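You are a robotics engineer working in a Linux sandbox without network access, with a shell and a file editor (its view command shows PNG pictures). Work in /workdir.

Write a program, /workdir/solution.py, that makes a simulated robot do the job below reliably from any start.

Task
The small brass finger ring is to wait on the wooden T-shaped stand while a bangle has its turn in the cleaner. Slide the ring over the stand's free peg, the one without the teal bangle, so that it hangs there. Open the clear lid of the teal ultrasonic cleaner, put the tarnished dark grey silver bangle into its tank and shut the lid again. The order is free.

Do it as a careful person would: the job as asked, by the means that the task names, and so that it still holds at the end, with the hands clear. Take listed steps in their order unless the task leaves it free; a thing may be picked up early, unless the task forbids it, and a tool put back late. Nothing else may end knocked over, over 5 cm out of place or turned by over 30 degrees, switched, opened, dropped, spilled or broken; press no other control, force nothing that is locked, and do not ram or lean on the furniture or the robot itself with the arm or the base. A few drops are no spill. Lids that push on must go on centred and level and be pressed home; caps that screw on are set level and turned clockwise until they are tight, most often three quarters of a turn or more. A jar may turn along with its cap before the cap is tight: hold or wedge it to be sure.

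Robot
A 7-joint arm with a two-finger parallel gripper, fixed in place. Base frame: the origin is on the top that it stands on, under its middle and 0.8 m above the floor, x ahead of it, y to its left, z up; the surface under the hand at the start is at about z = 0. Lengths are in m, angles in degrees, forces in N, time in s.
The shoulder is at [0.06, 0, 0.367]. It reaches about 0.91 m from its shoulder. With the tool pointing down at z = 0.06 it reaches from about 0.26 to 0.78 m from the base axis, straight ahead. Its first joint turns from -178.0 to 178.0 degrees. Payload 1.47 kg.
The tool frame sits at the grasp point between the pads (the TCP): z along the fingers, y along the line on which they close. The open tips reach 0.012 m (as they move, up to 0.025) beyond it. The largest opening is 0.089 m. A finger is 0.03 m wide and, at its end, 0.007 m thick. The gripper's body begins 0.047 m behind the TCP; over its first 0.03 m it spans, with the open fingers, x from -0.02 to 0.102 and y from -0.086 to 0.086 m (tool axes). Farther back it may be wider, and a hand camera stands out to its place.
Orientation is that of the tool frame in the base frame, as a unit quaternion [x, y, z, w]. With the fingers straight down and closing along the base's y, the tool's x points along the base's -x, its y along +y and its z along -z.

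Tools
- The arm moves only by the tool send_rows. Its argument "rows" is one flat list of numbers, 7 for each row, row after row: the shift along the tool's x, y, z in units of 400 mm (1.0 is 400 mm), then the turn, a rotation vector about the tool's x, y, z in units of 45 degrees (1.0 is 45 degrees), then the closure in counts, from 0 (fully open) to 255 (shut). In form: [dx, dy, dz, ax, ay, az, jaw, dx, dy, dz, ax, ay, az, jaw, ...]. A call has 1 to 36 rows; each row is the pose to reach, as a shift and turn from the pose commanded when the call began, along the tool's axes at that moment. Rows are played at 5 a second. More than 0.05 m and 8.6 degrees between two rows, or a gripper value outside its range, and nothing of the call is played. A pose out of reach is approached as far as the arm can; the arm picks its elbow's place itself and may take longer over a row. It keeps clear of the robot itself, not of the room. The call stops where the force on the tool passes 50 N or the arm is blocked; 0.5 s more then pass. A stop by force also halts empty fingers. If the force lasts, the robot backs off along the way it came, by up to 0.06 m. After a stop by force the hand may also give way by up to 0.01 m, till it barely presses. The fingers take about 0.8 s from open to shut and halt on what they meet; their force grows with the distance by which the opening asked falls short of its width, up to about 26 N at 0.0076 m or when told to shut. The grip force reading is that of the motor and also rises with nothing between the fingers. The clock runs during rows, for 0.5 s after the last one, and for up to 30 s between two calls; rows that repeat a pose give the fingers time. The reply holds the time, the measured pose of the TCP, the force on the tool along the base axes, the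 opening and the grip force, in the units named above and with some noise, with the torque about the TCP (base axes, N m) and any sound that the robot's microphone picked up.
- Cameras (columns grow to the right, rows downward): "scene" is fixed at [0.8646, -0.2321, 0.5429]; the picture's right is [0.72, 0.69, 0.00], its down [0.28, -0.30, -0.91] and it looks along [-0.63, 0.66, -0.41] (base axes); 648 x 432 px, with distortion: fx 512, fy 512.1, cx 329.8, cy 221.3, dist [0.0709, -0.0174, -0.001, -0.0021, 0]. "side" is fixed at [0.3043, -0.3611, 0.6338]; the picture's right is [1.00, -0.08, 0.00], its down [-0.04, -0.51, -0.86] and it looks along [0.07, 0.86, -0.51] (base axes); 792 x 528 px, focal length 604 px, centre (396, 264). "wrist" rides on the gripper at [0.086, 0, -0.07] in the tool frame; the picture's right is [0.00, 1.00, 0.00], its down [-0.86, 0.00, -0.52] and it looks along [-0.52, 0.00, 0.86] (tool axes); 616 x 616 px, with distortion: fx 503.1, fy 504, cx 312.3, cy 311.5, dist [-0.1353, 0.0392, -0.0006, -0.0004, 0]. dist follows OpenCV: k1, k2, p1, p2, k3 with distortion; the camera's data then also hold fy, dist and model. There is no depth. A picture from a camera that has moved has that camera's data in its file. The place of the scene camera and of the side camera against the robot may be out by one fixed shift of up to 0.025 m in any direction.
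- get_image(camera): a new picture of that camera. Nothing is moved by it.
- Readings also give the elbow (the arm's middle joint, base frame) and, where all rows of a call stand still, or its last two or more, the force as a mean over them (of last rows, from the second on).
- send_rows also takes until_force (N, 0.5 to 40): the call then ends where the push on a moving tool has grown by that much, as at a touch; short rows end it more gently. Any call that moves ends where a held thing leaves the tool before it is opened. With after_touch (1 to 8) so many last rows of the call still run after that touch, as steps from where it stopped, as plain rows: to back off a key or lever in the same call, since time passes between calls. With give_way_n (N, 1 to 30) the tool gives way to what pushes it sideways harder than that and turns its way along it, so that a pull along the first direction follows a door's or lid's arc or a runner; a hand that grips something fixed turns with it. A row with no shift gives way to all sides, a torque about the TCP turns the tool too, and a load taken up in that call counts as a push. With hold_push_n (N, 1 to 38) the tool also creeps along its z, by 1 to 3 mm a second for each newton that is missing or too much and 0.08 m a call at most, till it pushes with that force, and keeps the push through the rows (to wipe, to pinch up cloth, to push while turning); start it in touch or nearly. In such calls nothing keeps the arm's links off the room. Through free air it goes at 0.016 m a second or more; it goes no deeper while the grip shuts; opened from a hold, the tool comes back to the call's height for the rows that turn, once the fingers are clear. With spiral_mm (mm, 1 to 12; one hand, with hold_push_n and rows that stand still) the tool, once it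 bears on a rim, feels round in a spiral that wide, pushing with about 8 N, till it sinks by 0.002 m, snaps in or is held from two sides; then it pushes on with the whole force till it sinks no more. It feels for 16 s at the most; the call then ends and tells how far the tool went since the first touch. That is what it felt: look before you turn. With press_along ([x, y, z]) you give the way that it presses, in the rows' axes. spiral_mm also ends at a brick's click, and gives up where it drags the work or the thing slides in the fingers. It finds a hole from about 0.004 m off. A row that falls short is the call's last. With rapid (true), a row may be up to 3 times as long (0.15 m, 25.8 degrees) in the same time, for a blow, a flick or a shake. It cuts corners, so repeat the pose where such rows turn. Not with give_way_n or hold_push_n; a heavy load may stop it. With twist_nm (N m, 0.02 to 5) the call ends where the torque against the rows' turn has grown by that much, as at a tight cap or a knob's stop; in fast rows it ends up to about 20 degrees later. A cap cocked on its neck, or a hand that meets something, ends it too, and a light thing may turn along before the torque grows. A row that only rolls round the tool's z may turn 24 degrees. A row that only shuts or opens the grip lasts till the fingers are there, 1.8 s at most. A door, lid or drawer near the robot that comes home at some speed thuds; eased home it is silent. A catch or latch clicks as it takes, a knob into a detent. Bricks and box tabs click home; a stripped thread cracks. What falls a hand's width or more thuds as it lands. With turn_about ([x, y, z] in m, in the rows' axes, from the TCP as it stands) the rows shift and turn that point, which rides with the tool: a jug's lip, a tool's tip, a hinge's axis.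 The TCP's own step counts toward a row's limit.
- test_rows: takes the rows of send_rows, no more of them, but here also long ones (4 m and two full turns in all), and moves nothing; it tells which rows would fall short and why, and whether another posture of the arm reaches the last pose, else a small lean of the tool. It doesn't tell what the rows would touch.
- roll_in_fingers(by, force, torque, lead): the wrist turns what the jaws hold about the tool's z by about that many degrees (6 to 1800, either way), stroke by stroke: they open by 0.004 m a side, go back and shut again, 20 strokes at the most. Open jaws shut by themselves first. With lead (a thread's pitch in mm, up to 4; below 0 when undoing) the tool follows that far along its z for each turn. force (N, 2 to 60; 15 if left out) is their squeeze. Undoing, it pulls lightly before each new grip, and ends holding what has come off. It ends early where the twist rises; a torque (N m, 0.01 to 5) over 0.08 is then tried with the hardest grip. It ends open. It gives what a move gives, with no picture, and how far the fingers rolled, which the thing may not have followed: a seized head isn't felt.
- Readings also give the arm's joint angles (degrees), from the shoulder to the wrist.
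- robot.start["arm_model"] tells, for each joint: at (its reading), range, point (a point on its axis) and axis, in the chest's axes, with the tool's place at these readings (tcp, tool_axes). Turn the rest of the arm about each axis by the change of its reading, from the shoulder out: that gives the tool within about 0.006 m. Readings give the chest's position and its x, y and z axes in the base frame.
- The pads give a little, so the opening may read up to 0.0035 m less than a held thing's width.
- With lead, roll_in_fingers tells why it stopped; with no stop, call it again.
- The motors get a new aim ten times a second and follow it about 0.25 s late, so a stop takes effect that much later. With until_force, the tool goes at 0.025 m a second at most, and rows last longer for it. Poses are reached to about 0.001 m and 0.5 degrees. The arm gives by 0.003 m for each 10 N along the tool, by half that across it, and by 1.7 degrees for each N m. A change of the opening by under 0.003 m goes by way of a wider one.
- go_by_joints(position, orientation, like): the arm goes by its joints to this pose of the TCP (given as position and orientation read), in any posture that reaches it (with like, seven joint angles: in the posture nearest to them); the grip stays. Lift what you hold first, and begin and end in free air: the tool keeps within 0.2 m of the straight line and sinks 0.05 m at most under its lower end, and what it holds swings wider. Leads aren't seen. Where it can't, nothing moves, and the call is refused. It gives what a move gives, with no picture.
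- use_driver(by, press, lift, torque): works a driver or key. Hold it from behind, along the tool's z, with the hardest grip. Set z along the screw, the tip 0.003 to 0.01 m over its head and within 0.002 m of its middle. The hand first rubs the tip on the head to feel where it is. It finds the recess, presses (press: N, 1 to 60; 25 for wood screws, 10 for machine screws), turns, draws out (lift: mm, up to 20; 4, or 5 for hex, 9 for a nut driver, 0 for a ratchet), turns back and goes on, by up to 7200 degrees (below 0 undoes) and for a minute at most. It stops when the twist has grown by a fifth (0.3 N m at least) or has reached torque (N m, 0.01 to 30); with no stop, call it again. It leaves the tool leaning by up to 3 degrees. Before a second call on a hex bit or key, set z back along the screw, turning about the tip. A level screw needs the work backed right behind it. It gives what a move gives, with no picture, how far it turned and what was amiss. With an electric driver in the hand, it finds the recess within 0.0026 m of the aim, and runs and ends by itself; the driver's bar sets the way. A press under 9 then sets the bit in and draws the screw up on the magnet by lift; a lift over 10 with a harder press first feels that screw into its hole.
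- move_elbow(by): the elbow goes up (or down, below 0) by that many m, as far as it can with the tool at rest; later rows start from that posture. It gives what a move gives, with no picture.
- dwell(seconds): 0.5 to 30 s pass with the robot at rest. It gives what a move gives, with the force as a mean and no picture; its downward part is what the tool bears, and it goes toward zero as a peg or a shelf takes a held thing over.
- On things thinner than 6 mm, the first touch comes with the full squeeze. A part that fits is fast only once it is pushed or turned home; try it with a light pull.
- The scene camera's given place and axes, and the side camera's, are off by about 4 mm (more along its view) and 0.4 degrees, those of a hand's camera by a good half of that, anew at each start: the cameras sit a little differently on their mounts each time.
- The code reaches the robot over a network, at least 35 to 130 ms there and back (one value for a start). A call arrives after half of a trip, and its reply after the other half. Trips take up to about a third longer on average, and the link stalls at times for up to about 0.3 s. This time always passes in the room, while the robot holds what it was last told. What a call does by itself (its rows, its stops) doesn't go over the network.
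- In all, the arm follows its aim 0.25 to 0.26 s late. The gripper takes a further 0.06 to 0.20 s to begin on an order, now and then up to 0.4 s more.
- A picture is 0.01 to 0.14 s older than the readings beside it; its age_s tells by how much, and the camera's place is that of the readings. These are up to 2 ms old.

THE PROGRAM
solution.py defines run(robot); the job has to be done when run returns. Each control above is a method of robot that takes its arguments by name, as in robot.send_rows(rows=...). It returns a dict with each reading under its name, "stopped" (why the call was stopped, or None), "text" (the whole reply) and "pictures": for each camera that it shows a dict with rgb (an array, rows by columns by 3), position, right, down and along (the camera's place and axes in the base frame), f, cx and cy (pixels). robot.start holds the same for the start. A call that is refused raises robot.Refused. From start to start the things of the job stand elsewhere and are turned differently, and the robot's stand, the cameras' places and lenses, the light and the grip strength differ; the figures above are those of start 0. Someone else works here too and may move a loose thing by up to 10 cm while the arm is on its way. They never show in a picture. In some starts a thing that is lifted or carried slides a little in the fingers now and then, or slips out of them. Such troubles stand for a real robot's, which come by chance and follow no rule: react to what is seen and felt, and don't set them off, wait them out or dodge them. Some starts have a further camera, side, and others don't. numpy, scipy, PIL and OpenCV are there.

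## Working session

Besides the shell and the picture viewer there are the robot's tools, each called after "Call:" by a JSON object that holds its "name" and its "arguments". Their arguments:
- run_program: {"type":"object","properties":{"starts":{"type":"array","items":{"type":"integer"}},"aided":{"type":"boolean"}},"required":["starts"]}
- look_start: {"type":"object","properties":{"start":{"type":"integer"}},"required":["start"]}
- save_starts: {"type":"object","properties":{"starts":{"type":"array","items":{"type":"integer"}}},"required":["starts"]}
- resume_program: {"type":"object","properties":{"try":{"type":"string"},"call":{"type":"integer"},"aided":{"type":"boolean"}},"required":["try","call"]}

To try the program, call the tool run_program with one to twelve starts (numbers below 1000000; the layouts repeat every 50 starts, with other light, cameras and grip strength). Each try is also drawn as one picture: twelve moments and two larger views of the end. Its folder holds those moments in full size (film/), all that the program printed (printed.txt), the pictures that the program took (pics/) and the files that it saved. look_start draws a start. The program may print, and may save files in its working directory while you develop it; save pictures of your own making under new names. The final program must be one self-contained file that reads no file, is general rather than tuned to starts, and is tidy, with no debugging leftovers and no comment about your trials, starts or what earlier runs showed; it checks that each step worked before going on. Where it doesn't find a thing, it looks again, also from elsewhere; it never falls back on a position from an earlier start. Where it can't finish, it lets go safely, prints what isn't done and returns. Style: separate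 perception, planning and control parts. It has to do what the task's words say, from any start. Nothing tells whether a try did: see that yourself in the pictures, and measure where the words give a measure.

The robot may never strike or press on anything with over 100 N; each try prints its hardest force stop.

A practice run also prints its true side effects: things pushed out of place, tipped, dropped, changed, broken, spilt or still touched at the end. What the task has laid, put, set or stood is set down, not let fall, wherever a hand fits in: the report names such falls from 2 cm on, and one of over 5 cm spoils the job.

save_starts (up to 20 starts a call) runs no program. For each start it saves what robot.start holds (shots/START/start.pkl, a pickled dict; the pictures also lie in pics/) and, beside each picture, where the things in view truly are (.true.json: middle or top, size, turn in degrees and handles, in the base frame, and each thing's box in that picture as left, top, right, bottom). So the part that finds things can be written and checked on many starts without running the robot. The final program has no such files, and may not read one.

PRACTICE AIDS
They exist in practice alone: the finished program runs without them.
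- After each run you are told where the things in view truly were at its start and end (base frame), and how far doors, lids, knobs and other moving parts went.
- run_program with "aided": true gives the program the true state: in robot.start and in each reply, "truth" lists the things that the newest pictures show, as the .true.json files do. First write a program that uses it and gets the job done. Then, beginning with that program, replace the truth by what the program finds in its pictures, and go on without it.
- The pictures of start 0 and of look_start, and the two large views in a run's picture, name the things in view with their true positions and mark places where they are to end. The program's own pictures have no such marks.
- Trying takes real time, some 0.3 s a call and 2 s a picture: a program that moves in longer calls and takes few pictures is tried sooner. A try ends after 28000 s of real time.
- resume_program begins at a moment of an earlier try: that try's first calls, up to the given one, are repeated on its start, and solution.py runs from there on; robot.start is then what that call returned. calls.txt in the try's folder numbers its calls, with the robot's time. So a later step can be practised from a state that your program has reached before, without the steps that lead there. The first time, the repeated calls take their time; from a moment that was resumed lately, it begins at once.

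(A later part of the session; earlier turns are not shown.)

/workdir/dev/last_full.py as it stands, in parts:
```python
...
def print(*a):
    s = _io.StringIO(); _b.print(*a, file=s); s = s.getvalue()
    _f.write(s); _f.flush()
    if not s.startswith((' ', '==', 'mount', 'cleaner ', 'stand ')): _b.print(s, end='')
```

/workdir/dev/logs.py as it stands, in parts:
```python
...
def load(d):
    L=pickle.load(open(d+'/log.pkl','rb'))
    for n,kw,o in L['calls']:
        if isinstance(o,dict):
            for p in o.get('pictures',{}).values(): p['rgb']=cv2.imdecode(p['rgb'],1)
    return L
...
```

View /workdir/runs/049_start35/film.png

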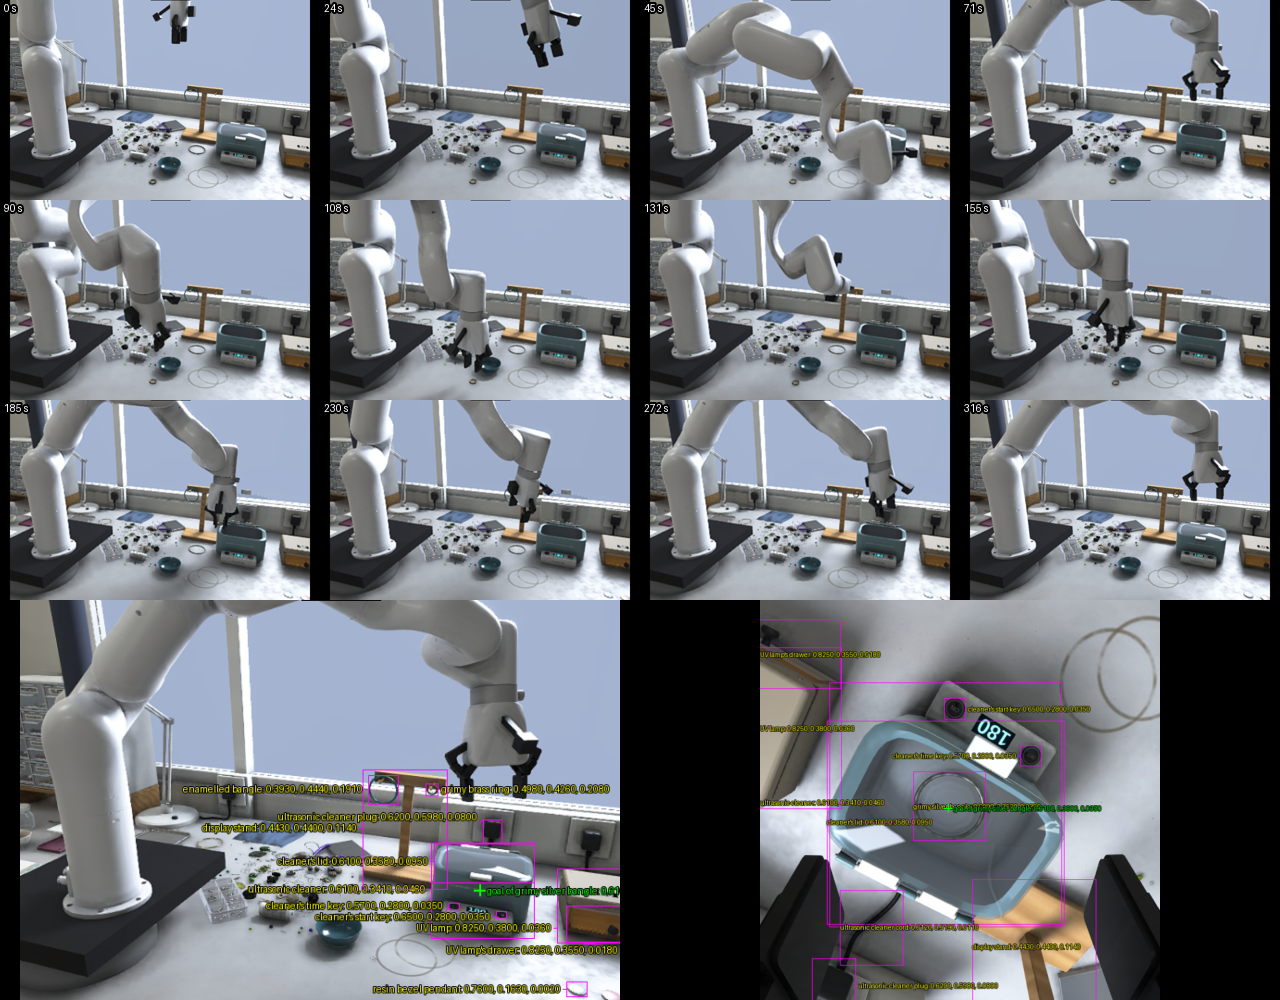

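```bash
cd /workdir && cmp solution.py runs/050_start49/solution.py && cmp solution.py runs/049_start35/solution.py && echo same; grep -n -i "open(\|truth\|DEV\|pickle\|start [0-9]\|TODO" solution.py; grep -c "slipped" runs/049_start*/printed.txt runs/050_start*/printed.txt | grep -v ":0"; for s in 049_start35 050_start45 050_start46 050_start47 050_start49; do echo $s $(ls runs/$s/pics/*wrist.png | wc -l); done; python - <<'E'
import json,glob
for f in sorted(glob.glob('runs/049_start35/pics/*wrist.json'))[-9:]:
    d=json.load(open(f)); print(f[-14:],[round(x,3) for x in d['position']])
E
sed -n 138,156p runs/049_start35/calls.txt | tr '\n' ';'
```

```text
same
1585:    def lid_is_open(self):
runs/049_start35/printed.txt:2
runs/049_start36/printed.txt:1
runs/049_start39/printed.txt:1
runs/050_start45/printed.txt:1
runs/050_start46/printed.txt:2
runs/050_start47/printed.txt:1
runs/050_start49/printed.txt:1
049_start35 26
050_start45 25
050_start46 25
050_start47 25
050_start49 25
131_wrist.json [0.499, 0.251, 0.175]
139_wrist.json [0.497, 0.319, 0.156]
154_wrist.json [0.451, 0.273, 0.366]
157_wrist.json [0.452, 0.329, 0.305]
165_wrist.json [0.434, 0.152, 0.249]
172_wrist.json [0.408, 0.253, 0.141]
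175_wrist.json [0.408, 0.252, 0.1]
189_wrist.json [0.612, 0.36, 0.343]
210_wrist.json [0.65, 0.264, 0.331]
138 241.9 s go_by_joints;139 243.1 s send_rows;140 248.0 s send_rows;141 249.2 s dwell;142 249.3 s get_image;143 252.2 s send_rows;144 253.3 s dwell;145 253.4 s get_image;146 255.9 s send_rows;147 257.1 s send_rows;148 259.1 s send_rows;149 260.9 s send_rows;150 264.6 s send_rows;151 267.3 s send_rows;152 269.1 s send_rows;153 271.5 s go_by_joints;154 273.4 s go_by_joints;155 275.0 s send_rows;156 276.1 s dwell;
```

```bash
cd /workdir && python - <<'E'
import json,glob
for r in ('049_start35','049_start36','049_start39','050_start45','050_start46','050_start47','050_start49','050_start48'):
    P=[json.load(open(f))['position'] for f in sorted(glob.glob(f'runs/{r}/pics/*wrist.json'))]
    low=[[round(x,2) for x in p] for p in P if p[2]<0.115]
    print(r,'final pre-grasp looks:',len(low),low)
E
```

```text
049_start35 final pre-grasp looks: 3 [[0.34, -0.01, 0.11], [0.35, -0.01, 0.11], [0.41, 0.25, 0.1]]
049_start36 final pre-grasp looks: 3 [[0.6, 0.04, 0.11], [0.38, 0.23, 0.11], [0.5, -0.03, 0.1]]
049_start39 final pre-grasp looks: 3 [[0.59, -0.01, 0.11], [0.46, 0.25, 0.11], [0.35, -0.06, 0.1]]
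050_start45 final pre-grasp looks: 3 [[0.39, 0.16, 0.11], [0.53, -0.08, 0.1], [0.62, 0.09, 0.1]]
050_start46 final pre-grasp looks: 3 [[0.51, -0.05, 0.11], [0.62, -0.03, 0.1], [0.6, 0.09, 0.1]]
050_start47 final pre-grasp looks: 3 [[0.49, -0.01, 0.11], [0.69, 0.16, 0.1], [0.58, 0.12, 0.1]]
050_start49 final pre-grasp looks: 3 [[0.39, 0.16, 0.11], [0.49, 0.14, 0.1], [0.53, 0.13, 0.1]]
050_start48 final pre-grasp looks: 2 [[0.37, -0.05, 0.11], [0.46, 0.07, 0.1]]
```

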